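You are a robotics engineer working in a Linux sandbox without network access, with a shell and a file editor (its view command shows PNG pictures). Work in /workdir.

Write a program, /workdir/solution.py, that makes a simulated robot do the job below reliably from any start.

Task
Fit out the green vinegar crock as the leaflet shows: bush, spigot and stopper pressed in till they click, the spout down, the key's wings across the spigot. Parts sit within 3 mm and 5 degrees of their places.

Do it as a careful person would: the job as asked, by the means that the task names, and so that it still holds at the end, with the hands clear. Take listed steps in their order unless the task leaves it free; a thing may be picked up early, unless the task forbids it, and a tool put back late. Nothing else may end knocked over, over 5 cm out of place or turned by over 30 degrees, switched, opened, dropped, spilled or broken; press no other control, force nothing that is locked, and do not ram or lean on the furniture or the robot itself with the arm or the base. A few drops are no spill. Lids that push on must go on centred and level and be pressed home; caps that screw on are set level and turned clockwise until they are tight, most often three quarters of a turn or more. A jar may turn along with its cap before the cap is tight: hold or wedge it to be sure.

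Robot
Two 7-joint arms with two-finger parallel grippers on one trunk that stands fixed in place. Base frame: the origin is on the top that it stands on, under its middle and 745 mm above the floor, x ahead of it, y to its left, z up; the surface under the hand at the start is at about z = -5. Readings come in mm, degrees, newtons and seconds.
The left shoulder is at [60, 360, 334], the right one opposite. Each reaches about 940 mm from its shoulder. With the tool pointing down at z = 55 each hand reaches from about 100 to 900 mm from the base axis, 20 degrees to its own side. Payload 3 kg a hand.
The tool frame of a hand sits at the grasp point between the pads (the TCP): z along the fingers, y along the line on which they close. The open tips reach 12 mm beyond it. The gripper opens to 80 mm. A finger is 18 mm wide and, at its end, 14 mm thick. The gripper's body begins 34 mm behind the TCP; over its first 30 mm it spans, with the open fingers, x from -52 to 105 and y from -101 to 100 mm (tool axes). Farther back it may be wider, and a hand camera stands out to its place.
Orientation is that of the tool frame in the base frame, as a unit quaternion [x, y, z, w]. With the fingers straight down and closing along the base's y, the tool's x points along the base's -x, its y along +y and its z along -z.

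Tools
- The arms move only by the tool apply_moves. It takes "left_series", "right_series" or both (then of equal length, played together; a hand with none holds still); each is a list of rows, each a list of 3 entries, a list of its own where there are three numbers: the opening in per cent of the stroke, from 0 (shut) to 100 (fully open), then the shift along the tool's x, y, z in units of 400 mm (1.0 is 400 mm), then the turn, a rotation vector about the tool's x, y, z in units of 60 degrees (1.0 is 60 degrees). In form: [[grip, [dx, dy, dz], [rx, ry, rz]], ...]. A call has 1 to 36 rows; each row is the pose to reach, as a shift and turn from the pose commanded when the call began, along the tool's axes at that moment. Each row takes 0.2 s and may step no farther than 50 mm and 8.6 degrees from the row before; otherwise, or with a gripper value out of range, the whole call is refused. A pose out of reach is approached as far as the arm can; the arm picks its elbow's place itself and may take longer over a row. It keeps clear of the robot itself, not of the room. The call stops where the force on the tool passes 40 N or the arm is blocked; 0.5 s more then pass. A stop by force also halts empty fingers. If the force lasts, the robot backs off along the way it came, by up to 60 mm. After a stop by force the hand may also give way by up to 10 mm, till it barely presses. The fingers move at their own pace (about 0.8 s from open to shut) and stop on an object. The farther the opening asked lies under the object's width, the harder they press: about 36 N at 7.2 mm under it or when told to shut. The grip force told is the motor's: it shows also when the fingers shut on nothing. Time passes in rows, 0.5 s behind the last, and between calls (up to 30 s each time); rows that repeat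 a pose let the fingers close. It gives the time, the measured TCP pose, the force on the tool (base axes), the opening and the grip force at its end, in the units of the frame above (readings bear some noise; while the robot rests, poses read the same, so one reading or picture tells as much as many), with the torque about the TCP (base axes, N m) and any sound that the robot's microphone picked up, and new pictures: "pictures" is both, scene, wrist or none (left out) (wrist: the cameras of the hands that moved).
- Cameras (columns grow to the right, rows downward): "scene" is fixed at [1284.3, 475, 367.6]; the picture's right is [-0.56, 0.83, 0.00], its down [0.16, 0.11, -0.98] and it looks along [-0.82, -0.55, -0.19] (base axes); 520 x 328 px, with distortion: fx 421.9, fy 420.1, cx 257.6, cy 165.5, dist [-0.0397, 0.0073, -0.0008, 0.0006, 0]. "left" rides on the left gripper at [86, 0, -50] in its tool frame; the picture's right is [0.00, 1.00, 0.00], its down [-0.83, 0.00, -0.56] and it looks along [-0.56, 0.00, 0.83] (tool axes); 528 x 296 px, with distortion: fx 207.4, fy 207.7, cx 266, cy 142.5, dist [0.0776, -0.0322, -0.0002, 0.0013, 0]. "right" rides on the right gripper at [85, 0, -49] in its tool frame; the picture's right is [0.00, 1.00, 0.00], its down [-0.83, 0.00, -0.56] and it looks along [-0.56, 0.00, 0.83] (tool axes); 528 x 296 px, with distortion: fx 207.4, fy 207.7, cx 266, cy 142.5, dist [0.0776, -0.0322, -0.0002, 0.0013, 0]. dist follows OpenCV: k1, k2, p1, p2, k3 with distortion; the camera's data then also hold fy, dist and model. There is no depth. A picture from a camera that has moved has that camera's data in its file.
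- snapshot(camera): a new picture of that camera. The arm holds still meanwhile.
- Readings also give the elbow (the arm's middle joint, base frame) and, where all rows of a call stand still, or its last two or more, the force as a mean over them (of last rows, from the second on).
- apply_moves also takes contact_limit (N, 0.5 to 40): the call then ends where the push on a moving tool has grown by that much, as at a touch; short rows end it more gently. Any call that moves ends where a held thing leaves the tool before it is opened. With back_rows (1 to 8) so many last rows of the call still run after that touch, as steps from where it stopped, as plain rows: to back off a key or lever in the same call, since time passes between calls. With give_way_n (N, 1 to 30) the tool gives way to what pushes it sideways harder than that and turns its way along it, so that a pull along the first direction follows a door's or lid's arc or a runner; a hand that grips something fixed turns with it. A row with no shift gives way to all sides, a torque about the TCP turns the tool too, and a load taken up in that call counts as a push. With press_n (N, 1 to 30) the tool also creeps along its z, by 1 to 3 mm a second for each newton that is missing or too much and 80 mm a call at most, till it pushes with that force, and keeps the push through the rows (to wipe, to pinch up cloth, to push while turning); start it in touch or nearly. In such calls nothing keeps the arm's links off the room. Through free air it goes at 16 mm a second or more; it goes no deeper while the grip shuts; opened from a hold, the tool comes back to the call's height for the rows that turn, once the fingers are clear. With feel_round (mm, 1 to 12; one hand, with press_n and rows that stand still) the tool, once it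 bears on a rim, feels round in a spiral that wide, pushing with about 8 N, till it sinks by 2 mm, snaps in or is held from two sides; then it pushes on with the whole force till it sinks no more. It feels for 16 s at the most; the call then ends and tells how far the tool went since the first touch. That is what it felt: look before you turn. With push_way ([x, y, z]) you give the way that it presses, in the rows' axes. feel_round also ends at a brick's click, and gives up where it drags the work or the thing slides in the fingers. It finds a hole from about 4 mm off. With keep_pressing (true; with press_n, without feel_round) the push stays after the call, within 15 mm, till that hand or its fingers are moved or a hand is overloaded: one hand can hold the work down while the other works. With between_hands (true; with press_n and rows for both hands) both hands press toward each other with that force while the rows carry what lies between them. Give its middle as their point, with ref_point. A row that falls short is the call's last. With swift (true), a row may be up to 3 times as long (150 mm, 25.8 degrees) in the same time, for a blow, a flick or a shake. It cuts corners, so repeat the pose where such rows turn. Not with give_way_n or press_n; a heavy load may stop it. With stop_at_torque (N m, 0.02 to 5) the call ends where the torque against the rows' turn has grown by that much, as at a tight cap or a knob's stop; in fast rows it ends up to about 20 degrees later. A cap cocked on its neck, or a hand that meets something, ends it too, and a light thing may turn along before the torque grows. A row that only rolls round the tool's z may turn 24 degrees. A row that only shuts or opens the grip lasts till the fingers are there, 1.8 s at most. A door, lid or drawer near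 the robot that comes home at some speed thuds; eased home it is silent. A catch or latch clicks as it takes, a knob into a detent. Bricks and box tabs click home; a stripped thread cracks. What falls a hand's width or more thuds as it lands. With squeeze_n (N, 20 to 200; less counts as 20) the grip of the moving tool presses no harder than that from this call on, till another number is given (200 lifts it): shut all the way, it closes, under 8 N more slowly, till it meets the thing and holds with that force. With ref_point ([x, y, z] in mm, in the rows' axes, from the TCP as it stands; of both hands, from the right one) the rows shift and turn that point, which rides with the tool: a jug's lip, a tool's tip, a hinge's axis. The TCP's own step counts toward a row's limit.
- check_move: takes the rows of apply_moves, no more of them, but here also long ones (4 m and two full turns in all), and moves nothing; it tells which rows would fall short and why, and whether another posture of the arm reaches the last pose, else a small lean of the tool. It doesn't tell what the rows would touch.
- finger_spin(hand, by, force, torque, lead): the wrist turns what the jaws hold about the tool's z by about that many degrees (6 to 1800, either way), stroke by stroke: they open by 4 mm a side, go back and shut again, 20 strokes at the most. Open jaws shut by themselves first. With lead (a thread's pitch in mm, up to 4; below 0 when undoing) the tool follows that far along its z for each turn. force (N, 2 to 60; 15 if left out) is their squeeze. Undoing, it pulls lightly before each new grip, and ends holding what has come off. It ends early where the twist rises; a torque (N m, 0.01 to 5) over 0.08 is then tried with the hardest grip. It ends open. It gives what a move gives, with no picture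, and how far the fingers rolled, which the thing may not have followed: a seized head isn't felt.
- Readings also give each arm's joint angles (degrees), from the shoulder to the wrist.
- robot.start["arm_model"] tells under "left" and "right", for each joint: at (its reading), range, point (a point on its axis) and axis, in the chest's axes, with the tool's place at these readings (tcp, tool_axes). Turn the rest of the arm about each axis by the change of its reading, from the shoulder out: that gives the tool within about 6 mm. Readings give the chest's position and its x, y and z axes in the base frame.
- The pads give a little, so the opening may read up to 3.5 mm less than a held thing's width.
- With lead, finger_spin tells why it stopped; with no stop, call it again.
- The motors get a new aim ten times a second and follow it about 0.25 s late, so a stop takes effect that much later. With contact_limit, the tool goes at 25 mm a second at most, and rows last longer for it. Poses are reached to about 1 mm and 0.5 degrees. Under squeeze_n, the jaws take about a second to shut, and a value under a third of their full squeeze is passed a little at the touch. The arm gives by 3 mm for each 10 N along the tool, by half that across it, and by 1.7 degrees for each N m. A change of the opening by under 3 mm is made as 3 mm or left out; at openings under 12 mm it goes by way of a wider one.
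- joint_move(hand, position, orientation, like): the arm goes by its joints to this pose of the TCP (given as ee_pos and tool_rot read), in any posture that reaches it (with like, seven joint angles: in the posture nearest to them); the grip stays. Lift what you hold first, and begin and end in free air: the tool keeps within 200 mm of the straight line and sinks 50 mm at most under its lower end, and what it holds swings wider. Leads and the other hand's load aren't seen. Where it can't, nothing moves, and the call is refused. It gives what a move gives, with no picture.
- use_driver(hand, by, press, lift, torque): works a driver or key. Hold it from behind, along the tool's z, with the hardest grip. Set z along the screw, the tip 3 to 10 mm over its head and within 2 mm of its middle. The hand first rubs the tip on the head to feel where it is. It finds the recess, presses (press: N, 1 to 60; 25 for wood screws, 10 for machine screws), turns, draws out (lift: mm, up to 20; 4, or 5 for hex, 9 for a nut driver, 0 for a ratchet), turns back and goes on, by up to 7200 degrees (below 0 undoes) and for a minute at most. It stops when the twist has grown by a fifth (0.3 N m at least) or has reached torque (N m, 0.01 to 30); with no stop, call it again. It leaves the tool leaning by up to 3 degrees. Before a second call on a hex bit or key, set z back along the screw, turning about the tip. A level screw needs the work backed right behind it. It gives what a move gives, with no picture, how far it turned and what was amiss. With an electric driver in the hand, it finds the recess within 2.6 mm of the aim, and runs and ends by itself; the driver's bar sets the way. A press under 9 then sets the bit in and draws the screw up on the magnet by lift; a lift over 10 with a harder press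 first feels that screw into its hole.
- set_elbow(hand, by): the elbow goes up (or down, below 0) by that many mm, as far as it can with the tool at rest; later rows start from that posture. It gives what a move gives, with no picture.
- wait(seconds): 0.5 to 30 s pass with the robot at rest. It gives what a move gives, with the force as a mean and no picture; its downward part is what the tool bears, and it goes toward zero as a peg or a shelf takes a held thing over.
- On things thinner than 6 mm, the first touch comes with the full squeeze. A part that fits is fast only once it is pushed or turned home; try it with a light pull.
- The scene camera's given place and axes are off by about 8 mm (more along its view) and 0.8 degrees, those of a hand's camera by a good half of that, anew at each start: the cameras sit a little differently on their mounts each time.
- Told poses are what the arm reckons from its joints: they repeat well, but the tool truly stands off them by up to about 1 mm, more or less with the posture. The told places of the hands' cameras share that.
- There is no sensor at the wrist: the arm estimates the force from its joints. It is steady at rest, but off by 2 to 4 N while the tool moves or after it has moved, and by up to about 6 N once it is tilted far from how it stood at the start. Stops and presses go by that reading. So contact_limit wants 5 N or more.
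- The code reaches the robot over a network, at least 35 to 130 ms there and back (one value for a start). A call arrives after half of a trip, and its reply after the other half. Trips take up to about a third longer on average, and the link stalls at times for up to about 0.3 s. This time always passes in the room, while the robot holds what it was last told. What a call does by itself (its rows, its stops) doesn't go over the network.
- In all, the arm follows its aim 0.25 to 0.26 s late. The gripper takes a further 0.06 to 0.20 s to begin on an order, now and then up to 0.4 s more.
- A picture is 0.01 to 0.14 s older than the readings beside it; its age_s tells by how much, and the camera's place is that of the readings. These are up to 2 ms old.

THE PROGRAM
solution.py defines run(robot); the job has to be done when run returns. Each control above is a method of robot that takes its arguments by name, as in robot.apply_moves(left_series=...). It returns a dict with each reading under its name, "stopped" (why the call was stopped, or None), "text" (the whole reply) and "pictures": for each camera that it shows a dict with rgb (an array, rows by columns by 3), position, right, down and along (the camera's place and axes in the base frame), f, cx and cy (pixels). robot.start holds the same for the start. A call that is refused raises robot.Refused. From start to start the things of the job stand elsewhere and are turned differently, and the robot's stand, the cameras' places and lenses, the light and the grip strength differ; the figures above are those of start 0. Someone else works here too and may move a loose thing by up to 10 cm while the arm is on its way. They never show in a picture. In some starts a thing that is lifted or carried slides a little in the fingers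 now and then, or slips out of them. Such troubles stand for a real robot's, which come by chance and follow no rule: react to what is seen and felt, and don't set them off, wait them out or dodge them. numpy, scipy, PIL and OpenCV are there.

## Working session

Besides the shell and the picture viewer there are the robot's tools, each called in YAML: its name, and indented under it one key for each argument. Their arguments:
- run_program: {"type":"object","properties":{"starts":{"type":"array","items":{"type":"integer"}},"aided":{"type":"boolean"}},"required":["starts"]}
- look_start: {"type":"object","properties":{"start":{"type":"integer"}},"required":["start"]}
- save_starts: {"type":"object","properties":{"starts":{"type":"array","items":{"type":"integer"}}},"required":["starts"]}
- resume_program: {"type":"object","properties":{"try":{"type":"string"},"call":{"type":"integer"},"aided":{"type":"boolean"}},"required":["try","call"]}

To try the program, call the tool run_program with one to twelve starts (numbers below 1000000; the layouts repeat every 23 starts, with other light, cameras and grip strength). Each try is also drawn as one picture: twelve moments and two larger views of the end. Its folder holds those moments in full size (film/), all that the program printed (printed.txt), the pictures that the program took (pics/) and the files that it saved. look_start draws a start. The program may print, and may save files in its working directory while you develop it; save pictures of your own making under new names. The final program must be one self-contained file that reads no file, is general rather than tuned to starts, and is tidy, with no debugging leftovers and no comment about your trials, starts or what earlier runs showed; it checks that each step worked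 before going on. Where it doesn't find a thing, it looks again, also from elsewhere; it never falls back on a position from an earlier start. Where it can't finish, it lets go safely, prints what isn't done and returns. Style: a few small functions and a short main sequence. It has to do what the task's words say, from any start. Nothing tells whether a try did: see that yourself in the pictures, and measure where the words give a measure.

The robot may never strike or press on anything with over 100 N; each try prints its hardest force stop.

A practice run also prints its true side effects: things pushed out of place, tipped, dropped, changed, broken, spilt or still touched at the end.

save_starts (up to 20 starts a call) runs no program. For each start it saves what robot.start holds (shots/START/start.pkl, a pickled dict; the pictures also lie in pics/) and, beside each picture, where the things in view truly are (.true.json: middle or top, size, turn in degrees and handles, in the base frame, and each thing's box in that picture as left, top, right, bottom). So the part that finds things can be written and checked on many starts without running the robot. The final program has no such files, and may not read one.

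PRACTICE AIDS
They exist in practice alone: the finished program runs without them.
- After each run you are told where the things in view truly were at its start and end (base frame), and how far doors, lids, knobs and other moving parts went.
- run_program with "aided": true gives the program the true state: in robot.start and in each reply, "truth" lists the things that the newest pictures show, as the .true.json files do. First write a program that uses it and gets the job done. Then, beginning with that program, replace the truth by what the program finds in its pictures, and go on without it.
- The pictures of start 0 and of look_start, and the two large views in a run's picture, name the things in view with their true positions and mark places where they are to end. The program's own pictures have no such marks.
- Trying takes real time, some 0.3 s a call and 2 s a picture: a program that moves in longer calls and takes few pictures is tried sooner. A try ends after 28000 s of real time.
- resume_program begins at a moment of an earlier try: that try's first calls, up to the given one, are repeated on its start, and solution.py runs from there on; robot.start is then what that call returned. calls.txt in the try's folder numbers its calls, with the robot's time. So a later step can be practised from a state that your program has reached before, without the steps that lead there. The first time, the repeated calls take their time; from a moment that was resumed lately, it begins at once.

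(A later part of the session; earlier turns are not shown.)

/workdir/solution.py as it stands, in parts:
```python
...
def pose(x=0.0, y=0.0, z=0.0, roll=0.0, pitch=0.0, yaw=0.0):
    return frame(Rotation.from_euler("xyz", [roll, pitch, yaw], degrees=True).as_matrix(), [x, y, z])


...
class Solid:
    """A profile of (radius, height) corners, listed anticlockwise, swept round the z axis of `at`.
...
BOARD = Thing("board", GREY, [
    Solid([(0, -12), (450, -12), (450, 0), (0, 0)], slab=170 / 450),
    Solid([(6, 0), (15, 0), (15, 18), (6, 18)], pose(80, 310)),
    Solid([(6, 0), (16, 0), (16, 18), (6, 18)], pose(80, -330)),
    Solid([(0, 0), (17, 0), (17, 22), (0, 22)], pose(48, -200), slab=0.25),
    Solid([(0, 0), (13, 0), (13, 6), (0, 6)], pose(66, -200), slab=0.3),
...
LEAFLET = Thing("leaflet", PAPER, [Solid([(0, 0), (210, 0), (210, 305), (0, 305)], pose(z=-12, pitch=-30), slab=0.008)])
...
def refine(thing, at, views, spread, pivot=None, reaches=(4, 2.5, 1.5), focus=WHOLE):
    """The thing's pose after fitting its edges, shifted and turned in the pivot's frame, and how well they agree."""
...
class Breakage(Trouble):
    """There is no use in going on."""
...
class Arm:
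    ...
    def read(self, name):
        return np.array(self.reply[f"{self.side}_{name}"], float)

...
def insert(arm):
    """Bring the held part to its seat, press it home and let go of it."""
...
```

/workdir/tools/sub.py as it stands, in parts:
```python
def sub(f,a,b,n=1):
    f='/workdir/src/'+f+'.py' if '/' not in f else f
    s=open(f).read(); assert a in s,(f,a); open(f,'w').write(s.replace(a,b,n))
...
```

```bash
cd /workdir && cat src/d_find.py src/e_arm.py; cat final.py
```

```text
def refine(thing, at, views, spread, pivot=None, reaches=(4, 2.5, 1.5), focus=WHOLE):
    """The thing's pose after fitting its edges, shifted and turned in the pivot's frame, and how well they agree."""
    pivot, change, agree = pose(*at[:3, 3]) if pivot is None else pivot, np.zeros(6), 0
    spin = np.r_[0, 0, 0, at[:3, 2] @ pivot[:3, :3]] * (thing.turns is ROUND)

    def moved(change):
        return pivot @ nudge(change - spin * (spin @ change)) @ inv(pivot) @ at

    for reach in reaches:
        sets = [(view, *outline(thing.model, moved(change), view.eye, view.bodies(thing), focus)) for view in views]
        if sets := [edges for edges in sets if len(edges[1])]:
            change, agree = fit_edges(sets, moved, spread, reach, change)
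    return moved(change), agree


def slide(thing, at, view, radius):
    """Slide the thing level, by about the radius at most, to where its silhouette best matches in colour and edges."""
    middle = apply(at, thing.middle)
    if angle(unit(middle - view.eye), view.at[:3, 2]) > 58:
        return 0, at
    rates = (view.project(middle + np.eye(3)[:2]) - view.project(middle)).T
    bands = [band for solid in thing.model for band in view.project(apply(at, solid.bands)).clip(-200, 700)]
    pixels = np.concatenate(bands)
    border, reach = int(min(np.ptp(pixels, axis=0).mean() / 7, 12)) + 2, int(radius * norm(rates, 2))
    low = np.floor(pixels.min(0)) - border
    size = np.int32(np.ceil(pixels.max(0)) + border - low + 1)
    fine = np.zeros(3 * size[::-1], np.float32)
    for band in bands:
        cv2.fillConvexPoly(fine, cv2.convexHull(np.int32(3 * (band - low) + 1.5)), 1)
    mask = cv2.resize(fine, size, interpolation=cv2.INTER_AREA)
    ring = cv2.dilate(mask, cv2.getStructuringElement(cv2.MORPH_ELLIPSE, (2 * border + 1,) * 2))
    ring -= cv2.dilate(mask, np.ones((3, 3)))
    edges = grain(mask) * mask.sum() / norm(grain(mask), axis=2).sum()
    seen, clear = (cv2.warpAffine(np.float32(image), np.c_[np.eye(2), reach - low], size + 2 * reach)
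                   for image in (np.dstack([view.likeness(thing.tint), view.grain]), view.clear))
    scores = cv2.matchTemplate(seen, np.dstack([mask - ring * min(1, mask.sum() / ring.sum()), edges]), cv2.TM_CCORR)
    scores /= 2 * np.maximum(cv2.matchTemplate(clear, mask, cv2.TM_CCORR), min(0.7 * mask.sum(), 4000))
    _, score, _, best = cv2.minMaxLoc(scores)
    return score, pose(*np.linalg.lstsq(rates, np.subtract(best, reach))[0]) @ at


def find(thing, views, rests, spots, radius, spread):
    """How sure the best match is (0 to 2) of any of these resting poses near any of the spots, and its pose."""
    room, fits = Room(thing), []
    tries = [(*slide(thing, pose(*spot) @ rest, view, radius), view)
             for view, spot, rest in itertools.product(views, spots, rests)]
    for score, at, view in sorted(tries, key=lambda t: -t[0]):
        if score < 0.15 or len(fits) > 30:
            break
        fresh = sum(gap(at, other) < 15 for _, other in fits) < 4
        if fresh and (thing not in PARTS or room.has_place(thing, at, view)):
            at, agree = refine(thing, slide(thing, at, view, radius / 4)[1], [view], spread)
            fits.append((slide(thing, at, view, 0)[0] + agree, at))
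    return max(fits, key=lambda fit: fit[0], default=(0, None))


def find_board(views):
    """The board's pose, with x toward the edge that lies away from the robot."""
    rests = [pose(z=7, yaw=yaw) for yaw in range(-90, 90, 3)]
    sure, at = find(BOARD, views, rests, [(450, 0)], 350, [20, 20, 0, 0, 0, 3])     # anywhere within the arms' reach
    note("board", sure)
    if sure < 0.5:
        raise Lost("the parts board is not in sight")
    return refine(BOARD, at, views, [20, 20, 5, 0, 0, 3], reaches=(12, 6, 3, 1.5))[0]


def find_leaflet(views):
    """The pose of the leaflet, which leans somewhere behind the board."""
    fits = []
    for x, y, yaw in itertools.product((-200, -250, -300), range(-440, 441, 40), (-12, 0, 12)):
        at, agree = refine(LEAFLET, BOARD.at @ pose(x, y, yaw=yaw), views, [60, 60, 0, 0, 0, 15], reaches=(24, 12, 6, 2))
        paper = [sample(view.likeness(PAPER), view.project(apply(at, SHEET))[None]) for view in views]
        fits.append((agree * np.mean(paper), at))
    sure, at = max(fits, key=lambda fit: fit[0])
    note("leaflet", sure, (inv(BOARD.at) @ at)[:2, 3])
    if sure < 0.05:
        raise Lost("the leaflet is not in sight")
    return at


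def find_crock(views):
    spots = apply(BOARD.at, list(itertools.product((-80, 80), range(-320, 321, 160), [0])))[:, :2]
    sure, at = find(CROCK, views, [frame(BOARD.at[:3, :3], [0, 0, BOARD.at[2, 3]])], spots, 120, [9, 9, 3, 0, 0, 0])
    note("crock", sure)
    if sure < 0.9:
        raise Lost("the crock is not in sight")
    at, _ = refine(CROCK, at, views, [5, 5, 5, 0, 0, 0])
    turned = [at @ pose(yaw=yaw) for yaw in range(0, 360, 3)]
    at = max(turned, key=lambda at: sum(slide(CROCK, at, view, 0)[0] for view in views))
    return refine(CROCK, at, views, [5, 5, 5, 0, 0, 5])[0]


def grounded(part, at):
    """The part's pose with these axes when it touches the plane z = 0 over the origin."""
    return frame(at[:3, :3], [0, 0, -(part.cloud @ at[2, :3]).min()])


def find_part(part, views, middle, span, lies=()):
    """How surely and where the pictures show the part near the middle, as laid out or lying in one of these ways."""
    rests = [{BUSH: pose(z=22, pitch=90), SPIGOT: pose(z=32, pitch=90)}.get(part, pose())]
    rests += [grounded(part, pose(pitch=tilt) @ pose(yaw=turn)) for tilt, turn in lies]
    rests = [pose(z=BOARD.at[2, 3], yaw=yaw) @ rest for rest in rests
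             for yaw in range(0, 360 // len(part.turns) if abs(rest[2, 2]) > 0.99 else 360, 15)]
    shifts = [(x, y, 0) for x in range(-span[0], span[0] + 1, 90) for y in range(-span[1], span[1] + 1, 90)]
    sure, at = find(part, views, rests, apply(frame(BOARD.at[:3, :3], middle), shifts)[:, :2], 60, [5, 5, 0, 0, 0, 10])
    note("find", part.name, sure)
    return sure, at


def find_strayed(part, views, middle):
    """How surely and where two pictures show a part that has moved or fallen, perhaps onto or against something."""
    askew = list(itertools.product(range(12, 180, 16), range(0, 360 // len(part.turns), 30)))
    best = (0, None)
    for span, lies in (((135, 135), part.lies), ((0, 0), askew)):
        if best[0] > 1.45 or (at := find_part(part, views[:1], middle, span, lies)[1]) is None:
            break
        at, agree = measure(part, around(at, 3), views)
        sure, middle = agree + min(slide(part, at, view, 0)[0] for view in views), apply(at, part.middle)
        note("stereo", agree, sure)
        if sure > best[0] + 0.12:
            best = sure, at
    return best


def measure(thing, starts, views, focus=WHOLE, yaw=3):
    """The best fit from any of these poses, with the height free, and how well it agrees."""
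    tilt = 3 if thing in PARTS and thing.strayed and abs(starts[0][2, 2]) < 0.99 else 0
    return max((refine(thing, at, views, [4, 4, 2, tilt, tilt, yaw], reaches=(7, 4, 2.5, 1.5), focus=focus)
                for at in starts), key=lambda fit: fit[1])


def around(at, radius):
    """The pose and its six neighbours at that distance."""
    return [at] + [pose(*side * radius * axis) @ at for axis in np.eye(3) for side in (1, -1)]


def track(part, views):
    """The part's pose in these pictures if it is still about where it was; else None."""
    starts = around(part.at, 3) + [slide(part, part.at, view, 12)[1] for view in views]
    if part.started and part in (BUSH, SPIGOT):     # these sag and creep out until they have clicked
        starts += [CROCK.at @ part.seat @ pose(pitch=sag) @ pose(z=out)
                   for sag in (2, 7, 13) for out in range(1, 20, 4)]
    if part.started and part in DISCS:      # these may have come down on the rim
        starts += [CROCK.at @ pose(x, y, part.mouth[2]) for x in range(-36, 37, 9) for y in range(-36, 37, 9)]
    at, agree = measure(part, starts, views)
    cover = max(slide(part, at, view, 0)[0] for view in views)
    note("track", part.name, cover, agree)
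    return at if agree + cover / 3 > 0.5 else None


def track_crock(views, focus):
    """Measure the crock anew: its turn from the whole of it, its place from the piece in focus."""
    starts = [CROCK.at @ pose(x, y) for x in (0, -5, 5) for y in range(-12, 13, 4)]
    at, _ = measure(CROCK, starts, views, focus, yaw=0)
    if focus[0]:
        turned, _ = refine(CROCK, at, views, [8, 8, 2, 0, 0, 4], reaches=(12, 7, 4, 2.5, 1.5))
        at = frame(turned[:3, :3], apply(at, focus[:3])) @ inv(pose(*focus[:3]))
    at, agree = measure(CROCK, around(at, 2), views, focus, yaw=0)
    check(CROCK, "aim", agree, (at - CROCK.at)[:3, 3], at=at)
    if agree < (0.33 if gap(at, CROCK.at) < 4 else 0.38):
        raise Lost("the crock is not where it was")
    CROCK.at = at


# ---------------------------------------------------------------- moving

TRUNK = np.array([(-10, 0, z, 50 if z < 100 else 35) for z in range(0, 900, 30)], float)
BENDS = list(itertools.product([0], (0, -12), [0], (0, 14), [0], (0, -18, 18), (0, -45, 45)))


class Trouble(Exception):
    """A step did not go as it should."""


class Askew(Trouble):
    """The held part has to be put down and taken anew."""


class Lost(Trouble):
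    """The crock has to be looked for."""


class Breakage(Trouble):
    """There is no use in going on."""


def hand_spheres(tool, opening):
    fingers = [(x, side * (opening / 2 + y), z, r) for side in (1, -1) for x, y, z, r in FINGER_SPHERES]
    spheres = np.r_[HAND, fingers]
    return np.c_[apply(tool, spheres[:, :3]), spheres[:, 3]]


def apart(spheres, others):
    """The least distance between two sets of (x, y, z, radius) spheres."""
    return (norm(spheres[:, None, :3] - others[:, :3], axis=2) - spheres[:, 3:] - others[:, 3]).min()


class Room:
    """The free space round the things as they are now known."""

    def __init__(self, *ignored):
        clouds = [apply(t.at, t.cloud) for t in (BOARD, CROCK, *PARTS) if t.at is not None and t not in ignored]
        if LEAFLET.at is not None:
            clouds.append(apply(LEAFLET.at @ pose(15), 1.06 * SHEET))       # with a margin all round
        self.tree = cKDTree(np.concatenate([TRUNK[:, :3], *clouds]))

    def clearance(self, spheres):
        local = apply(inv(BOARD.at), spheres[:, :3])
        height = local[:, 2] + np.clip((abs(local[:, :2]) - (170, 450)).max(1), 0, 12)
        nearest = np.minimum(self.tree.query(spheres[:, :3])[0], height)
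        return min((nearest - spheres[:, 3]).min(), apart(spheres, TRUNK))

    def has_place(self, part, at, view):
        """Whether the part could be there: not under the crock, not in anything else, and mostly in view."""
        cloud = apply(at, part.cloud[::11])
        on_cradle = cloud[:, 2].min() > BOARD.at[2, 3] + 3
        if gap(at, CROCK.at) < 75 or not (on_cradle or self.tree.query(cloud.mean(0))[0] > 10):
            return False
        in_view = sample(view.clear, view.project(cloud)[None]) & ~hidden(cloud, view.eye, view.bodies(part))
        return in_view.mean() > 0.7


class Arm:
    """One arm with its hand, its camera and what it holds."""
    clicks = 0      # how many catches hold, going by the sounds heard

    def __init__(self, robot, side):
        self.robot, self.side, self.reply = robot, side, robot.start
        self.mount, self.grip, self.missed = None, self.read("gripper_width"), []
        self.tare()
        self.other = self.load = self.hold = None       # the other arm, the held part and its pose in the tool's frame
        self.origin = self.grasp = self.span = None     # where and how the part was taken, and its width then
        self.seen = self.clarity = None                 # how it looks in the hand, and how clearly it showed at first
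        model = robot.start["arm_model"][side]
        chest = frame(np.transpose(robot.start["chest axes"]), robot.start["chest position"])
        self.zero, self.limits = np.array(model["at"]), np.transpose(model["range"]) + [[6], [-6]]
        self.pivots, self.axes = apply(chest, model["point"]), unit(np.array(model["axis"]) @ chest[:3, :3].T)
        self.tip = chest @ frame(np.transpose(model["tool_axes"]), model["tcp"])
        self.shoulder = self.pivots[0]
        self.home = pose(self.shoulder[0] + 380, self.shoulder[1] * 1.6, 430, 180, 0, 180)
        self.parked = np.r_[hand_spheres(self.home, 80), self.links(self.solve(self.home))]

    def read(self, name):
        return np.array(self.reply[f"{self.side}_{name}"], float)

    def tare(self):
        self.rest_force = self.read("wrist_force")

    def call(self, control, **arguments):
        reply = getattr(self.robot, control)(**arguments)
        sounds = "".join(line for line in reply["text"].splitlines() if line.startswith("heard"))
        Arm.clicks += sounds.count("snap") - sounds.count("pop")
        return reply

    @property
    def felt(self):
        return self.read("wrist_force") - self.rest_force

    @property
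    def tool(self):
        return frame(Rotation.from_quat(self.read("tool_rot")).as_matrix(), self.read("ee_pos"))

    def forward(self, joints):
        """The tool's pose and the joints' pivots and axes at these joint angles."""
        link, pivots, axes = np.eye(4), [], []
        turns = Rotation.from_rotvec(self.axes * (joints - self.zero)[:, None], degrees=True).as_matrix()
        for pivot, axis, turn in zip(self.pivots, self.axes, turns):
            pivots.append(apply(link, pivot))
            axes.append(link[:3, :3] @ axis)
            link = link @ frame(turn, pivot - turn @ pivot)
        return link @ self.tip, np.array(pivots), np.array(axes)

    def solve(self, goal, joints=None):
        """Joint angles with the elbow up that reach the goal, near the given ones if any; else None."""
        if joints is None:
            joints = self.zero.copy()
            swing = heading(goal[:3, 3] - self.shoulder) - heading(self.tip[:3, 3] - self.shoulder)
            joints[0] += swing * self.axes[0, 2]
            excess = joints[0] - np.clip(joints[0], -55, 55)      # keeps the elbow off the trunk
            joints[:3] += (-excess, 0, excess)
            joints[6] += (heading(goal[:3, 1]) - heading(self.tip[:3, 1]) - swing) * self.axes[6, 2]
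            joints[6] -= 360 * round((joints[6] - self.limits[:, 6].mean()) / 360)
        for _ in range(40):
            tool, pivots, axes = self.forward(joints)
            error = np.r_[goal[:3, 3] - tool[:3, 3], 4 * tool[:3, :3] @ turn_between(tool, goal)]
            if norm(error) < 0.5:
                return joints if joints[3] > 36 else None
            rates = np.r_[np.radians(np.cross(axes, tool[:3, 3] - pivots)).T, 4 * axes.T] * [1, 1, 0.3, 1, 1, 1, 1]
            step = rates.T @ np.linalg.solve(rates @ rates.T + 0.05 * np.eye(6), error) * [1, 1, 0.3, 1, 1, 1, 1]
            joints = np.clip(joints + step / max(1, abs(step).max() / 15), *self.limits)
        return None

    def links(self, joints):
        """Spheres (x, y, z, radius) that cover the arm, from its foot to its wrist."""
        _, pivots, axes = self.forward(joints)
        centres = np.r_[np.linspace(pivots[1] - [0, 0, 300], pivots[1], 4), np.linspace(pivots[1], pivots[3], 4)[1:3],
                        [pivots[k] + side * axes[k] for k in (1, 3, 5) for side in (60, -60)],
                        np.linspace(pivots[3], pivots[4], 6)[1:]]
        return np.c_[centres, [100, 85] + [62] * (len(centres) - 2)]

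    def spheres(self):
        return np.r_[hand_spheres(self.tool, 80), self.links(self.read("joint angles"))]

    def strain(self, joints):
        """How awkward a posture is: joints near their ends, the elbow swung out, the elbow or wrist nearly straight."""
        room = np.minimum(joints - self.limits[0], self.limits[1] - joints)
        return np.clip(20 - room, 0, None).sum() + abs(joints[2]) / 3 + max(0, 75 - joints[3]) + max(0, 20 - joints[5])

    def wariness(self, goal):
        """The cost of a pose for being like those that the hand has failed to get to."""
        cost = sum(max(0, 150 - 6 * norm(turn_between(at, goal))) for at in self.missed if gap(at, goal) < 120)
        return cost if cost < 250 else np.inf

    def series(self, start, goals):
        """The rows for these poses. Their rotation vectors run on smoothly past half a turn."""
        rows, last = [], np.zeros(3)
        for goal in goals:
            turn = turn_between(start, goal)
            last = min(turn, turn - 360 * unit(turn), key=lambda same: norm(same - last))
            rows.append([float(np.clip(self.grip / 0.8, 0, 100)), ((inv(start) @ goal)[:3, 3] / 400).round(6).tolist(),
                         (last / 60).round(6).tolist()])
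        return {f"{self.side}_series": rows}

    def can_follow(self, way):
        return "fall short" not in self.call("check_move", **self.series(self.tool, way))["text"]

    def move(self, *goals, grip=None, step=45, rest=0, **options):
        """Go through the poses in straight lines; tells why it stopped early, if it did."""
        self.grip = self.grip if grip is None else grip
        path = [self.tool]
        for a, b in zip((self.tool, *goals), goals):
            count = int(max(gap(a, b) / step, norm(turn_between(a, b)) / 7.5)) + 1
            path += [blend(a, b, (i + 1) / count) for i in range(count)]
        path += [path[-1]] * rest
        for i in range(0, len(path) - 1, 36):
            self.reply = self.call("apply_moves", **self.series(path[i], path[i + 1:i + 37]), **options)
            if "crash" in self.reply["text"]:
                raise Breakage("something was heard to break")
            if self.load and self.read("gripper_width") < 0.6 * self.span:
                name, self.load = self.load.name, None
                raise Trouble(f"the {name} slipped out of the fingers")
            if self.reply["stopped"] or "out of reach" in self.reply["text"]:
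                return self.reply["stopped"] or f"the {self.side} hand fell short"
        return None

    def reach(self, *goals, within=1.5, **options):
        """Move through free air and make sure that the hand got there."""
        stopped = self.move(*goals, **options)
        for _ in range(3):
            if not stopped and within < gap(self.tool, goals[-1]) < 25:
                stopped = self.move(goals[-1], rest=1)
        if self.reply["stopped"] or gap(self.tool, goals[-1]) > 4:
            self.missed.append(goals[-1])
            raise Trouble(stopped or f"the {self.side} hand fell short")

    def shot(self):
        return self.call("snapshot", camera=self.side)["pictures"][self.side], self.tool, self.read("gripper_width")

    def look(self):
        return View(*self.shot(), self.mount, self.load, self.hold)

    def calibrate(self):
        """Find the camera's mount from pictures of the fingers at several openings."""
        shots = []
        for grip in (16, 48, 80):
            self.move(grip=grip, rest=3)
            shots.append(self.shot())
        self.mount = find_mount(shots)


def tightness(clearance):
    return 400 / (clearance + 4) if clearance > 0 else np.inf


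def crowding(room, hand):
    """The cost of the hand's nearness to things. Only its fingers may come close to the ground."""
    body, fingers = hand[:len(HAND)], hand[len(HAND):]
    if room.clearance(fingers) < -2:
        return np.inf
    return tightness(room.clearance(body) - 5) + tightness((room.tree.query(fingers[:, :3])[0] - fingers[:, 3]).min())


def cheapest(choices, *costs):
    """Yields (sum of the costs, choice), cheapest first. The later costs are only worked out as they are needed."""
    queue = [(0, i, choice, costs) for i, choice in enumerate(choices)]
    while queue and queue[0][0] < np.inf:
        total, i, choice, untried = heapq.heappop(queue)
        if untried:
            heapq.heappush(queue, (total + untried[0](*choice), i, choice, untried[1:]))
        else:
            yield total, choice


def easiest(arms, goals, room, openings=80, avoid=None, hover=(0, 0, 75)):
    """Yields (cost, (arm, index)) for the tool poses that an arm can take and hover over, the easiest first."""
    openings, hovers = np.broadcast_to(openings, len(goals)), np.broadcast_to(hover, (len(goals), 3))
    rough = [crowding(room, hand_spheres(goal, opening)) + angle(goal[:3, 2], [0, 0, -1]) / 2
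             if goal[2, 2] < -0.2 else np.inf for goal, opening in zip(goals, openings)]

    def posture(arm, i):
        costs = []
        for goal in (goals[i], pose(*hovers[i]) @ goals[i]):
            if (joints := arm.solve(goal)) is None:
                return np.inf
            links = arm.links(joints)
            body = np.r_[links[8:], hand_spheres(goal, openings[i])]
            others = np.r_[links[:3], arm.other.parked if avoid is None else avoid]
            costs.append(arm.strain(joints) + tightness(room.clearance(body[:-2 * len(FINGER_SPHERES)]) - 5)
                         + tightness((apart(body, others) - 20) / 3))
        return max(costs)

    return cheapest(itertools.product(arms, range(len(goals))),
                    lambda arm, i: rough[i] + abs(goals[i][1, 3] - arm.shoulder[1]) / 30,
                    lambda arm, i: arm.wariness(goals[i]), posture)


def raised(arm, at, joints, height):
    """A pose over this one at that height, set upright and drawn in as far as the arm needs, with its joints."""
    out = (at[:3, 3] - arm.shoulder)[:2]
    height = max(height, at[2, 3])
    easy = pose(*arm.shoulder[:2] + unit(out) * np.clip(norm(out), 350, 680), height, 180, 0, heading(at[:3, 1]) + 90)
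    for share in np.linspace(0, 1, 6):
        high = blend(frame(at[:3, :3], [*at[:2, 3], height]), easy, share)
        if (solved := arm.solve(high, joints)) is not None:
            return high, solved
    return at, joints


def travel(arm, goal, **options):
    """Go up as far as needed to pass everything, then across, with the joints bent aside if need be, then down."""
    room, other, now, last = Room(), arm.other.spheres(), arm.read("joint angles"), arm.solve(goal)
    load = np.empty((0, 3)) if arm.load is None else apply(arm.hold, arm.load.cloud[::20])
    ends = {height: (raised(arm, arm.tool, now, height), raised(arm, goal, last, height))
            for height in range(80, 431, 50) if last is not None}
    ways, blocked = {}, []

    def risk(height, bend):
        (up, first), (down, second) = ends[height]
        span, tools, clearances = abs(second - first).max(), [], []
        shares = np.linspace(0, 1, min(int(span / 7) + 2, 35))[:, None]
        for joints in first + shares * (second - first) + np.sin(np.pi * shares) * bend * min(1, span / 60):
            joints = np.clip(joints, *arm.limits)
            tools.append(arm.forward(joints)[0])
            body = np.r_[hand_spheres(tools[-1], 80), arm.links(joints)[8:], np.insert(apply(tools[-1], load), 3, 0, 1)]
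            clearances.append(min(room.clearance(body), apart(body, other) - 12, 30))
            if clearances[-1] <= 0 and len(tools) > 1:
                return np.inf
        ways[height, bend] = [up, *tools[1:-1], down, goal]
        return ((3 - np.divide(clearances, 10)) ** 4).sum()

    def detour(height, bend):
        return height / 100 + norm(bend) / 20

    for cost, choice in cheapest(itertools.product(ends, BENDS), detour, risk):
        if blocked.count(choice[0]) < 4 and arm.can_follow(ways[choice]):
            note("travel", arm.side, len(ways), len(blocked), cost, choice)
            return arm.reach(*ways[choice], **options)
        blocked.append(choice[0])
    arm.missed.append(goal)
    raise Trouble(f"the {arm.side} arm finds no free way")


def park(arm):
    """Put the arm out of the other one's way, elbow up."""
    home = arm.home
    if gap(arm.tool, home) > 20:
        travel(arm, home)
    joints = arm.solve(home)
    if abs(joints - arm.read("joint angles")).max() > 15:
        arm.reply = arm.call("joint_move", hand=arm.side, position=home[:3, 3].tolist(), like=joints.tolist(),
                             orientation=Rotation.from_matrix(home[:3, :3]).as_quat().tolist())


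def look_at(arms, point, distance, yaws=ROUND, slants=(0, 10)):
    """Point a camera at the point, from so many degrees off the vertical over it; gives its arm."""
    goals = [pose(*point, pitch=slant, yaw=yaw) @ pose(z=distance, pitch=-34) @ DOWN @ pose(-86, 0, 50)
             for yaw in yaws for slant in slants]
    for _, (arm, i) in easiest(arms, goals, Room(), hover=(0, 0, 0)):
        park(arm.other)
        travel(arm, goals[i], rest=1)
        return arm
    raise Trouble("no camera can get there")


def side_views(arm):
    """Two pictures from either side of where the hand is, as far apart as there is room for."""
    room, middle, views = Room(), arm.tool, []
    for side in (1, -1):
        for at in (middle @ pose(y=side * y) for y in (30, 15, 0)):
            hand = hand_spheres(at, arm.read("gripper_width"))
            if room.clearance(hand) > 10 and apart(hand, arm.other.spheres()) > 20:
                break
        arm.move(at, step=25, rest=1)
        views.append(arm.look())
    arm.reach(middle, step=25, within=3)
    return views

import re
s=''.join(open(f'/workdir/src/{n}.py').read() for n in 'a_geom b_models c_view d_find e_arm f_task'.split())
s=re.sub(r'^ *(note|check)\(.*\n','',s,flags=re.M)
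for a,b in [('''    agree, change = max(tries, key=lambda t: t[0])
    return nudge(change)''','''    return nudge(max(tries, key=lambda t: t[0])[1])'''),
 ('    sure, at = find(part, views, rests, apply','    return find(part, views, rests, apply'),('    return sure, at\n',''),
 ('for cost, choice in cheapest','for _, choice in cheapest')]:
    assert s.count(a)==1,a
    s=s.replace(a,b)
open('/workdir/solution.py','w').write(s)
for i,l in enumerate(s.split('\n'),1):
    if len(l)>120: print(i,len(l),l)
```

```bash
cd /workdir && cat tools/sub.py; ls runs | tail -15; cat lg; for d in runs/0[4-7]*; do if [ -f $d/log.txt ]; then n=$(grep -c " search" $d/log.txt); s=$(grep -c "stereo" $d/log.txt); if [ $n -gt 2 ]; then echo $d $n $s; fi; fi; done
```

```text
def sub(f,a,b,n=1):
    f='/workdir/src/'+f+'.py' if '/' not in f else f
    s=open(f).read(); assert a in s,(f,a); open(f,'w').write(s.replace(a,b,n))
def swap(f,start,end,new):
    f='/workdir/src/'+f+'.py' if '/' not in f else f
    s=open(f).read(); a=s.index(start); b=s.index(end,a+1) if end else len(s); open(f,'w').write(s[:a]+new+s[b:])
069_start62
069_start69
069_start95
071_start101
071_start102
071_start107
071_start108
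071_start109
071_start110
071_start111
071_start112
071_start113
071_start114
071_start95
071_start96
#!/bin/bash
# short view of a run's log: ./lg RUN_startN [regex] [width]
grep -hE "${2:-^#|heard|stopped|out of reach|feel_round}" /workdir/runs/$1/log.txt | sed -E 's/apply_moves //; s/, .push_way.: \[[^]]*\]//; s/; the commanded pose.*//; s/the force on the tool changed by as much as was asked/TOUCH/; s/ +/ /g; s/CHECK //; s/stops so far: [0-9]+, the hardest at [0-9]+ N( \| )?//; s/the force on the tool passed its limit at/LIMIT/; s/\(the readings.*//; s/ \((left|right) hand\)//'"; s/'//g" | cut -c1-${3:-260}
runs/043_start26 21 130
runs/043_start38 5 5
runs/043_start41 14 14
runs/045_start26 27 30
runs/045_start44 3 4
runs/045_start48 6 6
runs/046_start48 3 3
runs/047_start65 4 9
runs/050_start54 4 7
runs/051_start71 3 3
runs/071_start107 32 536
```

```bash
cd /workdir && cat > /tmp/e.py <<'EOF'
import sys; sys.path.insert(0,'/workdir/tools')
from sub import sub
sub('e_arm','class Breakage(Trouble):','class Hopeless(Trouble):')
sub('e_arm','raise Breakage(','raise Hopeless(')
sub('f_task','isinstance(trouble, Breakage)','isinstance(trouble, Hopeless)')
sub('a_geom','''    sticks: np.ndarray = None ''','''    misses: int = 0             # how often the whole board was searched without a sure find
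    sticks: np.ndarray = None ''')
sub('f_task','''    half_board = (-70, 160)''','''    if part.misses > 3:
        raise Hopeless(f"the {part.name} is nowhere on the board")
    half_board = (-70, 160)''')
sub('f_task','''        if best[0] > 1.2:
            break
''','''        if best[0] > 1.2:
            break
    else:
        part.misses += 1
''')
sub('d_find','''        at, agree = refine(LEAFLET, BOARD.at @ pose(x, y, yaw=yaw), views, [60, 60, 0, 0, 0, 15], reaches=(24, 12, 6, 2))
''','''        start = BOARD.at @ pose(x, y, yaw=yaw)
        at, agree = refine(LEAFLET, start, views, [60, 60, 0, 0, 0, 15], reaches=(24, 12, 6, 2))
''')
sub('b_models','''PAPER, [Solid([(0, 0), (210''','''PAPER, [
    Solid([(0, 0), (210''')
EOF
python3 /tmp/e.py && python3 final.py && python3 -c "
import ast,sys
s=open('solution.py').read(); ast.parse(s); print(len(s.splitlines()))
import solution
" && grep -nE "note\(|check\(|open\(|truth" solution.py
```

```text
Traceback (most recent call last):
  File "/tmp/e.py", line 6, in <module>
    sub('a_geom','''    sticks: np.ndarray = None ''','''    misses: int = 0             # how often the whole board was searched without a sure find
    ~~~^^^^^^^^^^^^^^^^^^^^^^^^^^^^^^^^^^^^^^^^^^^^^^^^^^^^^^^^^^^^^^^^^^^^^^^^^^^^^^^^^^^^^^^^^^^^^^^^^^^^^^^^^^^^^^^^^^^^^^^^^^^^^^^^^^^^^^^^^^^^^^
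        sticks: np.ndarray = None ''')
        ^^^^^^^^^^^^^^^^^^^^^^^^^^^^^^
  File "/workdir/tools/sub.py", line 3, in sub
    s=open(f).read(); assert a in s,(f,a); open(f,'w').write(s.replace(a,b,n))
                             ^^^^^^
AssertionError: ('/workdir/src/a_geom.py', '    sticks: np.ndarray = None ')
```

```bash
cd /workdir && sed -i "3,5d; s/sub('a_geom'/sub('b_models'/" /tmp/e.py && python3 /tmp/e.py && python3 final.py && python3 -c "
import ast,sys
s=open('solution.py').read(); ast.parse(s); print(len(s.splitlines()))
import solution
" ; grep -nE "note\(|check\(|open\(|truth|Breakage|Hopeless|misses" solution.py
```

```text
1435
160:    misses: int = 0             # how often the whole board was searched without a sure find
340:    def misses(change):
347:        miss = misses(change)
348:        rates = np.array([(misses(change + 0.01 * e) - miss) / 0.01 for e in np.eye(6)])
352:    return change, (clarity * (abs(misses(change)) < 0.8)).sum() / max(seen, 20)
560:class Hopeless(Trouble):
715:                raise Hopeless("something was heard to break")
909:    if part.misses > 3:
910:        raise Hopeless(f"the {part.name} is nowhere on the board")
922:        part.misses += 1
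1410:            if isinstance(trouble, Hopeless) or list(map(str, troubles)).count(str(trouble)) > 6:
```

```bash
cd /workdir && cp -r src src_v3 && cp solution.py final_v3.py && python3 - <<'EOF'
import ast,builtins,symtable
s=open('solution.py').read()
t=ast.parse(s)
import solution
g=set(vars(solution))|set(dir(builtins))
def walk(st):
    for sym in st.get_symbols():
        if sym.is_global() and sym.is_referenced() and sym.get_name() not in g: print('undefined',sym.get_name(),st.get_name())
    for c in st.get_children(): walk(c)
walk(symtable.symtable(s,'s','exec'))
for f in ast.walk(t):
    if isinstance(f,ast.FunctionDef):
        st={n.id for n in ast.walk(f) if isinstance(n,ast.Name) and isinstance(n.ctx,ast.Store)}|{a.arg for a in f.args.args}
        ld={n.id for n in ast.walk(f) if isinstance(n,ast.Name) and isinstance(n.ctx,ast.Load)}
        if st-ld-{'_'}: print('unused',f.name,st-ld-{'_'})
ld={n.id for n in ast.walk(t) if isinstance(n,ast.Name) and isinstance(n.ctx,ast.Load)}|{n.attr for n in ast.walk(t) if isinstance(n,ast.Attribute)}
print([k for k in vars(solution) if k not in ld and not k.startswith('__')])
EOF
```

```text
undefined x top
undefined y top
undefined z top
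unused bodies {'self'}
['run']
```

run_program:
  starts: [115,116,117,118,119,120,121,122,123,124,125,126]

```text
start 115: the program ran to its end; ended at 1005 s after 531 calls; force stops 0; side effects: none; picture: runs/072_start115/film.png
truly, at the start (base frame, mm): spigot key middle [576.0, 303.0, 29.0], turned 93.0 degrees; round wooden grate middle [306.0, -332.0, 33.0], turned 91.0 degrees; stoneware lid middle [466.0, 279.0, 27.0], turned -28.0 degrees; filling cup middle [474.0, -417.0, 39.0], turned -120.0 degrees; cork bush middle [518.0, -313.0, 29.0], turned 81.0 degrees; boxwood spigot middle [591.0, 90.0, 36.0], turned 81.0 degrees; knobbed stopper middle [367.0, 80.0, 25.0], turned 140.0 degrees; stoneware crock middle [433.0, -98.0, 112.0], turned 81.0 degrees; crock parts board middle [493.0, -107.0, 17.0], turned 81.0 degrees
truly, at the end (base frame, mm): spigot key middle [565.0, -122.0, 101.0], turned -98.0 degrees; stoneware lid middle [424.0, -97.0, 228.0], turned -5.0 degrees; filling cup middle [425.0, -97.0, 250.0], turned -99.0 degrees; cork bush middle [520.0, -114.0, 87.0], turned 80.0 degrees; boxwood spigot middle [557.0, -120.0, 84.0], turned 80.0 degrees; knobbed stopper middle [425.0, -97.0, 286.0], turned -18.0 degrees
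key: the key slipped out of the fingers

start 116: the program ran to its end; ended at 1148 s after 588 calls; force stops 0; side effects: none; picture: runs/072_start116/film.png
truly, at the start (base frame, mm): spigot key middle [590.0, 341.0, 25.0], turned 74.0 degrees; round wooden grate middle [508.0, -417.0, 29.0], turned 69.0 degrees; stoneware lid middle [468.0, 340.0, 23.0], turned 82.0 degrees; filling cup middle [619.0, -312.0, 35.0], turned 158.0 degrees; cork bush middle [560.0, -252.0, 25.0], turned 83.0 degrees; boxwood spigot middle [622.0, 153.0, 32.0], turned 83.0 degrees; knobbed stopper middle [465.0, 94.0, 21.0], turned 118.0 degrees; stoneware crock middle [469.0, -39.0, 108.0], turned 83.0 degrees; crock parts board middle [529.0, -47.0, 13.0], turned 83.0 degrees; leaflet middle [225.0, 283.0, 123.0], turned 80.0 degrees
truly, at the end (base frame, mm): spigot key middle [600.0, -59.0, 97.0], turned 82.0 degrees; stoneware lid middle [460.0, -38.0, 224.0], turned 133.0 degrees; filling cup middle [459.0, -38.0, 246.0], turned 166.0 degrees; cork bush middle [555.0, -52.0, 83.0], turned 82.0 degrees; boxwood spigot middle [592.0, -58.0, 79.0], turned 82.0 degrees; knobbed stopper middle [459.0, -38.0, 282.0], turned -158.0 degrees
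truly, parts that move: brown carton left bottom flap turns from 90 (shut) to 0 (open) degrees: 0 at the start, 0 to 0 on the way, 0 at the end; brown carton front bottom flap turns from 90 (shut) to 0 (open) degrees: 0 at the start, 0 to 0 on the way, 0 at the end; brown carton back bottom flap turns from 90 (shut) to 0 (open) degrees: 0 at the start, 0 to 0 on the way, 0 at the end; brown carton right bottom flap turns from 90 (shut) to 0 (open) degrees: -0 at the start, -0 to -0 on the way, -0 at the end
grate: the grate slipped out of the fingers
lid: the lid slipped out of the fingers

start 117: the program ran to its end; ended at 993 s after 529 calls; force stops 0; side effects: none; picture: runs/072_start117/film.png
truly, at the start (base frame, mm): spigot key middle [703.0, 221.0, 28.0], turned 36.0 degrees; round wooden grate middle [298.0, -404.0, 32.0], turned 151.0 degrees; stoneware lid middle [580.0, 283.0, 26.0], turned -126.0 degrees; filling cup middle [568.0, -386.0, 38.0], turned 22.0 degrees; cork bush middle [527.0, -267.0, 28.0], turned 78.0 degrees; boxwood spigot middle [620.0, 132.0, 34.0], turned 78.0 degrees; knobbed stopper middle [410.0, 133.0, 24.0], turned -89.0 degrees; stoneware crock middle [453.0, -47.0, 111.0], turned 78.0 degrees; crock parts board middle [512.0, -60.0, 16.0], turned 78.0 degrees; leaflet middle [280.0, 243.0, 126.0], turned 80.0 degrees
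truly, at the end (base frame, mm): spigot key middle [582.0, -77.0, 99.0], turned -103.0 degrees; stoneware lid middle [444.0, -46.0, 227.0], turned 159.0 degrees; filling cup middle [444.0, -46.0, 249.0], turned 151.0 degrees; cork bush middle [538.0, -66.0, 86.0], turned 77.0 degrees; boxwood spigot middle [574.0, -75.0, 82.0], turned 77.0 degrees; knobbed stopper middle [444.0, -46.0, 285.0], turned -72.0 degrees

start 118: the program ran to its end; ended at 857 s after 450 calls; force stops 0; side effects: none; picture: runs/072_start118/film.png
truly, at the start (base frame, mm): spigot key middle [631.0, 295.0, 27.0], turned 114.0 degrees; round wooden grate middle [325.0, -362.0, 31.0], turned 0.0 degrees; stoneware lid middle [493.0, 315.0, 25.0], turned -11.0 degrees; filling cup middle [417.0, -389.0, 37.0], turned -79.0 degrees; cork bush middle [561.0, -264.0, 27.0], turned 83.0 degrees; boxwood spigot middle [622.0, 141.0, 33.0], turned 83.0 degrees; knobbed stopper middle [420.0, 180.0, 23.0], turned -144.0 degrees; stoneware crock middle [470.0, -51.0, 110.0], turned 83.0 degrees; crock parts board middle [530.0, -59.0, 15.0], turned 83.0 degrees; leaflet middle [229.0, 221.0, 125.0], turned 76.0 degrees
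truly, at the end (base frame, mm): spigot key middle [603.0, -69.0, 98.0], turned 82.0 degrees; stoneware lid middle [461.0, -50.0, 226.0], turned 40.0 degrees; filling cup middle [461.0, -50.0, 248.0], turned -87.0 degrees; cork bush middle [558.0, -63.0, 85.0], turned 82.0 degrees; boxwood spigot middle [595.0, -68.0, 81.0], turned 82.0 degrees; knobbed stopper middle [461.0, -50.0, 284.0], turned -93.0 degrees
truly, parts that move: brown carton front bottom flap turns from 90 (shut) to 0 (open) degrees: 0 at the start, 0 to 0 on the way, 0 at the end

start 119: the program ran to its end; ended at 807 s after 428 calls; force stops 0; side effects: none; picture: runs/072_start119/film.png
truly, at the start (base frame, mm): spigot key middle [558.0, 337.0, 32.0], turned -153.0 degrees; round wooden grate middle [136.0, -98.0, 36.0], turned 59.0 degrees; stoneware lid middle [684.0, 281.0, 30.0], turned -135.0 degrees; filling cup middle [210.0, -184.0, 42.0], turned -34.0 degrees; cork bush middle [333.0, -154.0, 32.0], turned 42.0 degrees; boxwood spigot middle [644.0, 113.0, 38.0], turned 42.0 degrees; knobbed stopper middle [452.0, 223.0, 28.0], turned -116.0 degrees; stoneware crock middle [403.0, 67.0, 115.0], turned 42.0 degrees; leaflet middle [392.0, 465.0, 130.0], turned 38.0 degrees; crock parts board middle [443.0, 22.0, 20.0], turned 42.0 degrees
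truly, at the end (base frame, mm): spigot key middle [492.0, -32.0, 104.0], turned -138.0 degrees; stoneware lid middle [397.0, 74.0, 231.0], turned -2.0 degrees; filling cup middle [397.0, 73.0, 253.0], turned 129.0 degrees; cork bush middle [461.0, 2.0, 90.0], turned 42.0 degrees; boxwood spigot middle [486.0, -26.0, 86.0], turned 42.0 degrees; knobbed stopper middle [397.0, 73.0, 289.0], turned 167.0 degrees; leaflet middle [392.0, 465.0, 130.0], turned 38.0 degrees

start 120: the program ran to its end; ended at 836 s after 420 calls; force stops 0; side effects: none; picture: runs/072_start120/film.png
truly, at the start (base frame, mm): spigot key middle [697.0, 156.0, 34.0], turned -12.0 degrees; round wooden grate middle [85.0, -100.0, 38.0], turned -154.0 degrees; stoneware lid middle [821.0, 194.0, 32.0], turned 132.0 degrees; filling cup middle [298.0, -307.0, 44.0], turned -143.0 degrees; cork bush middle [334.0, -159.0, 34.0], turned 39.0 degrees; boxwood spigot middle [658.0, 93.0, 41.0], turned 39.0 degrees; knobbed stopper middle [549.0, 156.0, 30.0], turned 49.0 degrees; leaflet middle [476.0, 470.0, 133.0], turned 49.0 degrees; stoneware crock middle [415.0, 59.0, 117.0], turned 39.0 degrees
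truly, at the end (base frame, mm): spigot key middle [499.0, -45.0, 106.0], turned -139.0 degrees; stoneware lid middle [410.0, 67.0, 233.0], turned -68.0 degrees; filling cup middle [411.0, 67.0, 255.0], turned -163.0 degrees; cork bush middle [470.0, -9.0, 92.0], turned 39.0 degrees; boxwood spigot middle [494.0, -39.0, 89.0], turned 39.0 degrees; knobbed stopper middle [411.0, 67.0, 291.0], turned 29.0 degrees; leaflet middle [476.0, 470.0, 133.0], turned 49.0 degrees
truly, parts that move: brown carton left bottom flap turns from 90 (shut) to 0 (open) degrees: 0 at the start, 0 to 0 on the way, 0 at the end; brown carton front bottom flap turns from 90 (shut) to 0 (open) degrees: 0 at the start, 0 to 0 on the way, 0 at the end; brown carton back bottom flap turns from 90 (shut) to 0 (open) degrees: 0 at the start, 0 to 0 on the way, 0 at the end; brown carton right bottom flap turns from 90 (shut) to 0 (open) degrees: -0 at the start, -0 to -0 on the way, -0 at the end

start 121: the program ran to its end; ended at 999 s after 517 calls; force stops 0; side effects: none; picture: runs/072_start121/film.png
truly, at the start (base frame, mm): spigot key middle [607.0, 220.0, 25.0], turned -122.0 degrees; round wooden grate middle [304.0, -288.0, 29.0], turned 173.0 degrees; stoneware lid middle [674.0, 372.0, 23.0], turned -166.0 degrees; filling cup middle [113.0, -44.0, 35.0], turned -90.0 degrees; cork bush middle [332.0, -139.0, 25.0], turned 44.0 degrees; boxwood spigot middle [632.0, 139.0, 32.0], turned 44.0 degrees; knobbed stopper middle [516.0, 260.0, 21.0], turned -153.0 degrees; stoneware crock middle [393.0, 84.0, 108.0], turned 44.0 degrees; leaflet middle [396.0, 476.0, 123.0], turned 47.0 degrees; crock parts board middle [435.0, 41.0, 13.0], turned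 44.0 degrees
truly, at the end (base frame, mm): spigot key middle [489.0, -8.0, 97.0], turned -134.0 degrees; stoneware lid middle [387.0, 91.0, 224.0], turned -61.0 degrees; filling cup middle [386.0, 91.0, 246.0], turned 180.0 degrees; cork bush middle [456.0, 23.0, 83.0], turned 45.0 degrees; boxwood spigot middle [483.0, -3.0, 79.0], turned 45.0 degrees; knobbed stopper middle [386.0, 91.0, 282.0], turned 12.0 degrees; leaflet middle [396.0, 476.0, 123.0], turned 47.0 degrees
cup: the cup cannot be taken for its seat as it lies

start 122: the program ran to its end; ended at 824 s after 422 calls; force stops 0; side effects: none; picture: runs/072_start122/film.png
truly, at the start (base frame, mm): spigot key middle [790.0, 246.0, 25.0], turned 175.0 degrees; round wooden grate middle [291.0, -349.0, 29.0], turned 26.0 degrees; stoneware lid middle [653.0, 318.0, 23.0], turned 150.0 degrees; filling cup middle [225.0, -100.0, 35.0], turned -56.0 degrees; cork bush middle [394.0, -166.0, 25.0], turned 56.0 degrees; boxwood spigot middle [633.0, 167.0, 32.0], turned 56.0 degrees; knobbed stopper middle [496.0, 269.0, 21.0], turned 13.0 degrees; leaflet middle [342.0, 426.0, 124.0], turned 53.0 degrees; stoneware crock middle [410.0, 65.0, 108.0], turned 56.0 degrees; crock parts board middle [460.0, 31.0, 13.0], turned 56.0 degrees
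truly, at the end (base frame, mm): spigot key middle [519.0, -10.0, 97.0], turned 57.0 degrees; stoneware lid middle [402.0, 71.0, 224.0], turned 145.0 degrees; filling cup middle [402.0, 71.0, 246.0], turned 59.0 degrees; cork bush middle [482.0, 15.0, 83.0], turned 55.0 degrees; boxwood spigot middle [513.0, -6.0, 80.0], turned 55.0 degrees; knobbed stopper middle [402.0, 71.0, 282.0], turned -7.0 degrees; leaflet middle [342.0, 426.0, 124.0], turned 53.0 degrees
truly, parts that move: brown carton front bottom flap turns from 90 (shut) to 0 (open) degrees: 0 at the start, 0 to 0 on the way, 0 at the end

start 123: the program ran to its end; ended at 796 s after 422 calls; force stops 0; side effects: none; picture: runs/072_start123/film.png
truly, at the start (base frame, mm): spigot key middle [658.0, 201.0, 27.0], turned -10.0 degrees; round wooden grate middle [135.0, -122.0, 31.0], turned -179.0 degrees; stoneware lid middle [605.0, 376.0, 25.0], turned -49.0 degrees; filling cup middle [223.0, -256.0, 37.0], turned 56.0 degrees; cork bush middle [330.0, -170.0, 27.0], turned 47.0 degrees; boxwood spigot middle [617.0, 124.0, 34.0], turned 47.0 degrees; knobbed stopper middle [425.0, 235.0, 24.0], turned 19.0 degrees; stoneware crock middle [381.0, 56.0, 110.0], turned 47.0 degrees; leaflet middle [428.0, 476.0, 126.0], turned 46.0 degrees; crock parts board middle [425.0, 15.0, 16.0], turned 47.0 degrees
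truly, at the end (base frame, mm): spigot key middle [479.0, -33.0, 99.0], turned -132.0 degrees; stoneware lid middle [373.0, 65.0, 226.0], turned 28.0 degrees; filling cup middle [372.0, 64.0, 248.0], turned -52.0 degrees; cork bush middle [445.0, -3.0, 85.0], turned 47.0 degrees; boxwood spigot middle [473.0, -28.0, 82.0], turned 47.0 degrees; knobbed stopper middle [372.0, 64.0, 285.0], turned 5.0 degrees; leaflet middle [428.0, 476.0, 126.0], turned 46.0 degrees
truly, parts that move: brown carton left bottom flap turns from 90 (shut) to 0 (open) degrees: 0 at the start, 0 to 0 on the way, 0 at the end; brown carton front bottom flap turns from 90 (shut) to 0 (open) degrees: 0 at the start, 0 to 0 on the way, 0 at the end; brown carton back bottom flap turns from 90 (shut) to 0 (open) degrees: 0 at the start, 0 to 0 on the way, 0 at the end; brown carton right bottom flap turns from 90 (shut) to 0 (open) degrees: -0 at the start, -0 to -0 on the way, -0 at the end

start 124: the program ran to its end; ended at 821 s after 437 calls; force stops 0; side effects: none; picture: runs/072_start124/film.png
truly, at the start (base frame, mm): spigot key middle [446.0, 245.0, 25.0], turned 128.0 degrees; round wooden grate middle [569.0, -336.0, 29.0], turned -10.0 degrees; stoneware lid middle [522.0, 353.0, 23.0], turned -173.0 degrees; filling cup middle [238.0, -388.0, 35.0], turned 99.0 degrees; cork bush middle [491.0, -285.0, 25.0], turned 76.0 degrees; boxwood spigot middle [603.0, 109.0, 32.0], turned 76.0 degrees; knobbed stopper middle [474.0, 130.0, 21.0], turned -169.0 degrees; stoneware crock middle [427.0, -62.0, 108.0], turned 76.0 degrees; leaflet middle [245.0, 299.0, 123.0], turned 82.0 degrees; crock parts board middle [486.0, -77.0, 13.0], turned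 76.0 degrees
truly, at the end (base frame, mm): spigot key middle [556.0, -94.0, 97.0], turned 76.0 degrees; stoneware lid middle [417.0, -59.0, 224.0], turned 174.0 degrees; filling cup middle [417.0, -59.0, 246.0], turned 86.0 degrees; cork bush middle [512.0, -83.0, 83.0], turned 76.0 degrees; boxwood spigot middle [548.0, -92.0, 79.0], turned 76.0 degrees; knobbed stopper middle [417.0, -59.0, 282.0], turned 163.0 degrees
truly, parts that move: brown carton left bottom flap turns from 90 (shut) to 0 (open) degrees: 0 at the start, 0 to 0 on the way, 0 at the end; brown carton front bottom flap turns from 90 (shut) to 0 (open) degrees: 0 at the start, 0 to 0 on the way, 0 at the end; brown carton back bottom flap turns from 90 (shut) to 0 (open) degrees: 0 at the start, 0 to 0 on the way, 0 at the end; brown carton right bottom flap turns from 90 (shut) to 0 (open) degrees: -0 at the start, -0 to -0 on the way, -0 at the end

start 125: the program ran to its end; ended at 550 s after 197 calls; force stops 0; side effects: none; picture: runs/072_start125/film.png
truly, at the start (base frame, mm): spigot key middle [462.0, 87.0, 32.0], turned 168.0 degrees; round wooden grate middle [434.0, -630.0, 36.0], turned -94.0 degrees; stoneware lid middle [488.0, 215.0, 30.0], turned -116.0 degrees; filling cup middle [583.0, -626.0, 42.0], turned -20.0 degrees; cork bush middle [564.0, -405.0, 32.0], turned 88.0 degrees; boxwood spigot middle [589.0, 4.0, 38.0], turned 88.0 degrees; knobbed stopper middle [386.0, -16.0, 28.0], turned -41.0 degrees; stoneware crock middle [454.0, -201.0, 115.0], turned 88.0 degrees; crock parts board middle [514.0, -203.0, 20.0], turned 88.0 degrees
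truly, at the end (base frame, mm): spigot key middle [461.0, 87.0, 32.0], turned 168.0 degrees; round wooden grate middle [433.0, -631.0, 36.0], turned -94.0 degrees; stoneware lid middle [488.0, 215.0, 30.0], turned -116.0 degrees; filling cup middle [583.0, -627.0, 42.0], turned -20.0 degrees; cork bush middle [541.0, -203.0, 90.0], turned 88.0 degrees; boxwood spigot middle [580.0, -205.0, 85.0], turned 88.0 degrees; knobbed stopper middle [386.0, -16.0, 28.0], turned -41.0 degrees
truly, parts that move: brown carton left bottom flap turns from 90 (shut) to 0 (open) degrees: 0 at the start, 0 to 0 on the way, 0 at the end; brown carton front bottom flap turns from 90 (shut) to 0 (open) degrees: 0 at the start, 0 to 0 on the way, 0 at the end; brown carton back bottom flap turns from 90 (shut) to 0 (open) degrees: 0 at the start, 0 to 0 on the way, 0 at the end
spigot: the spigot cannot be taken for its seat as it lies
spigot: the spigot cannot be taken for its seat as it lies
spigot: the spigot cannot be taken for its seat as it lies
spigot: the spigot cannot be taken for its seat as it lies
spigot: the spigot cannot be taken for its seat as it lies
spigot: the spigot cannot be taken for its seat as it lies
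spigot: the spigot cannot be taken for its seat as it lies
Not fitted: spigot, key, grate, lid, cup, stopper

start 126: the program ran to its end; ended at 841 s after 447 calls; force stops 0; side effects: none; picture: runs/072_start126/film.png
truly, at the start (base frame, mm): spigot key middle [753.0, 121.0, 24.0], turned -146.0 degrees; round wooden grate middle [156.0, -192.0, 28.0], turned 124.0 degrees; stoneware lid middle [621.0, 311.0, 22.0], turned -124.0 degrees; filling cup middle [314.0, -225.0, 34.0], turned 156.0 degrees; cork bush middle [364.0, -174.0, 25.0], turned 45.0 degrees; boxwood spigot middle [660.0, 109.0, 31.0], turned 45.0 degrees; knobbed stopper middle [534.0, 227.0, 21.0], turned 85.0 degrees; leaflet middle [448.0, 423.0, 123.0], turned 46.0 degrees; stoneware crock middle [422.0, 50.0, 107.0], turned 45.0 degrees
truly, at the end (base frame, mm): spigot key middle [517.0, -44.0, 96.0], turned 45.0 degrees; stoneware lid middle [416.0, 57.0, 223.0], turned -79.0 degrees; filling cup middle [417.0, 56.0, 245.0], turned 142.0 degrees; cork bush middle [485.0, -12.0, 82.0], turned 45.0 degrees; boxwood spigot middle [511.0, -38.0, 79.0], turned 45.0 degrees; knobbed stopper middle [417.0, 56.0, 282.0], turned -170.0 degrees; leaflet middle [448.0, 423.0, 123.0], turned 46.0 degrees
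```

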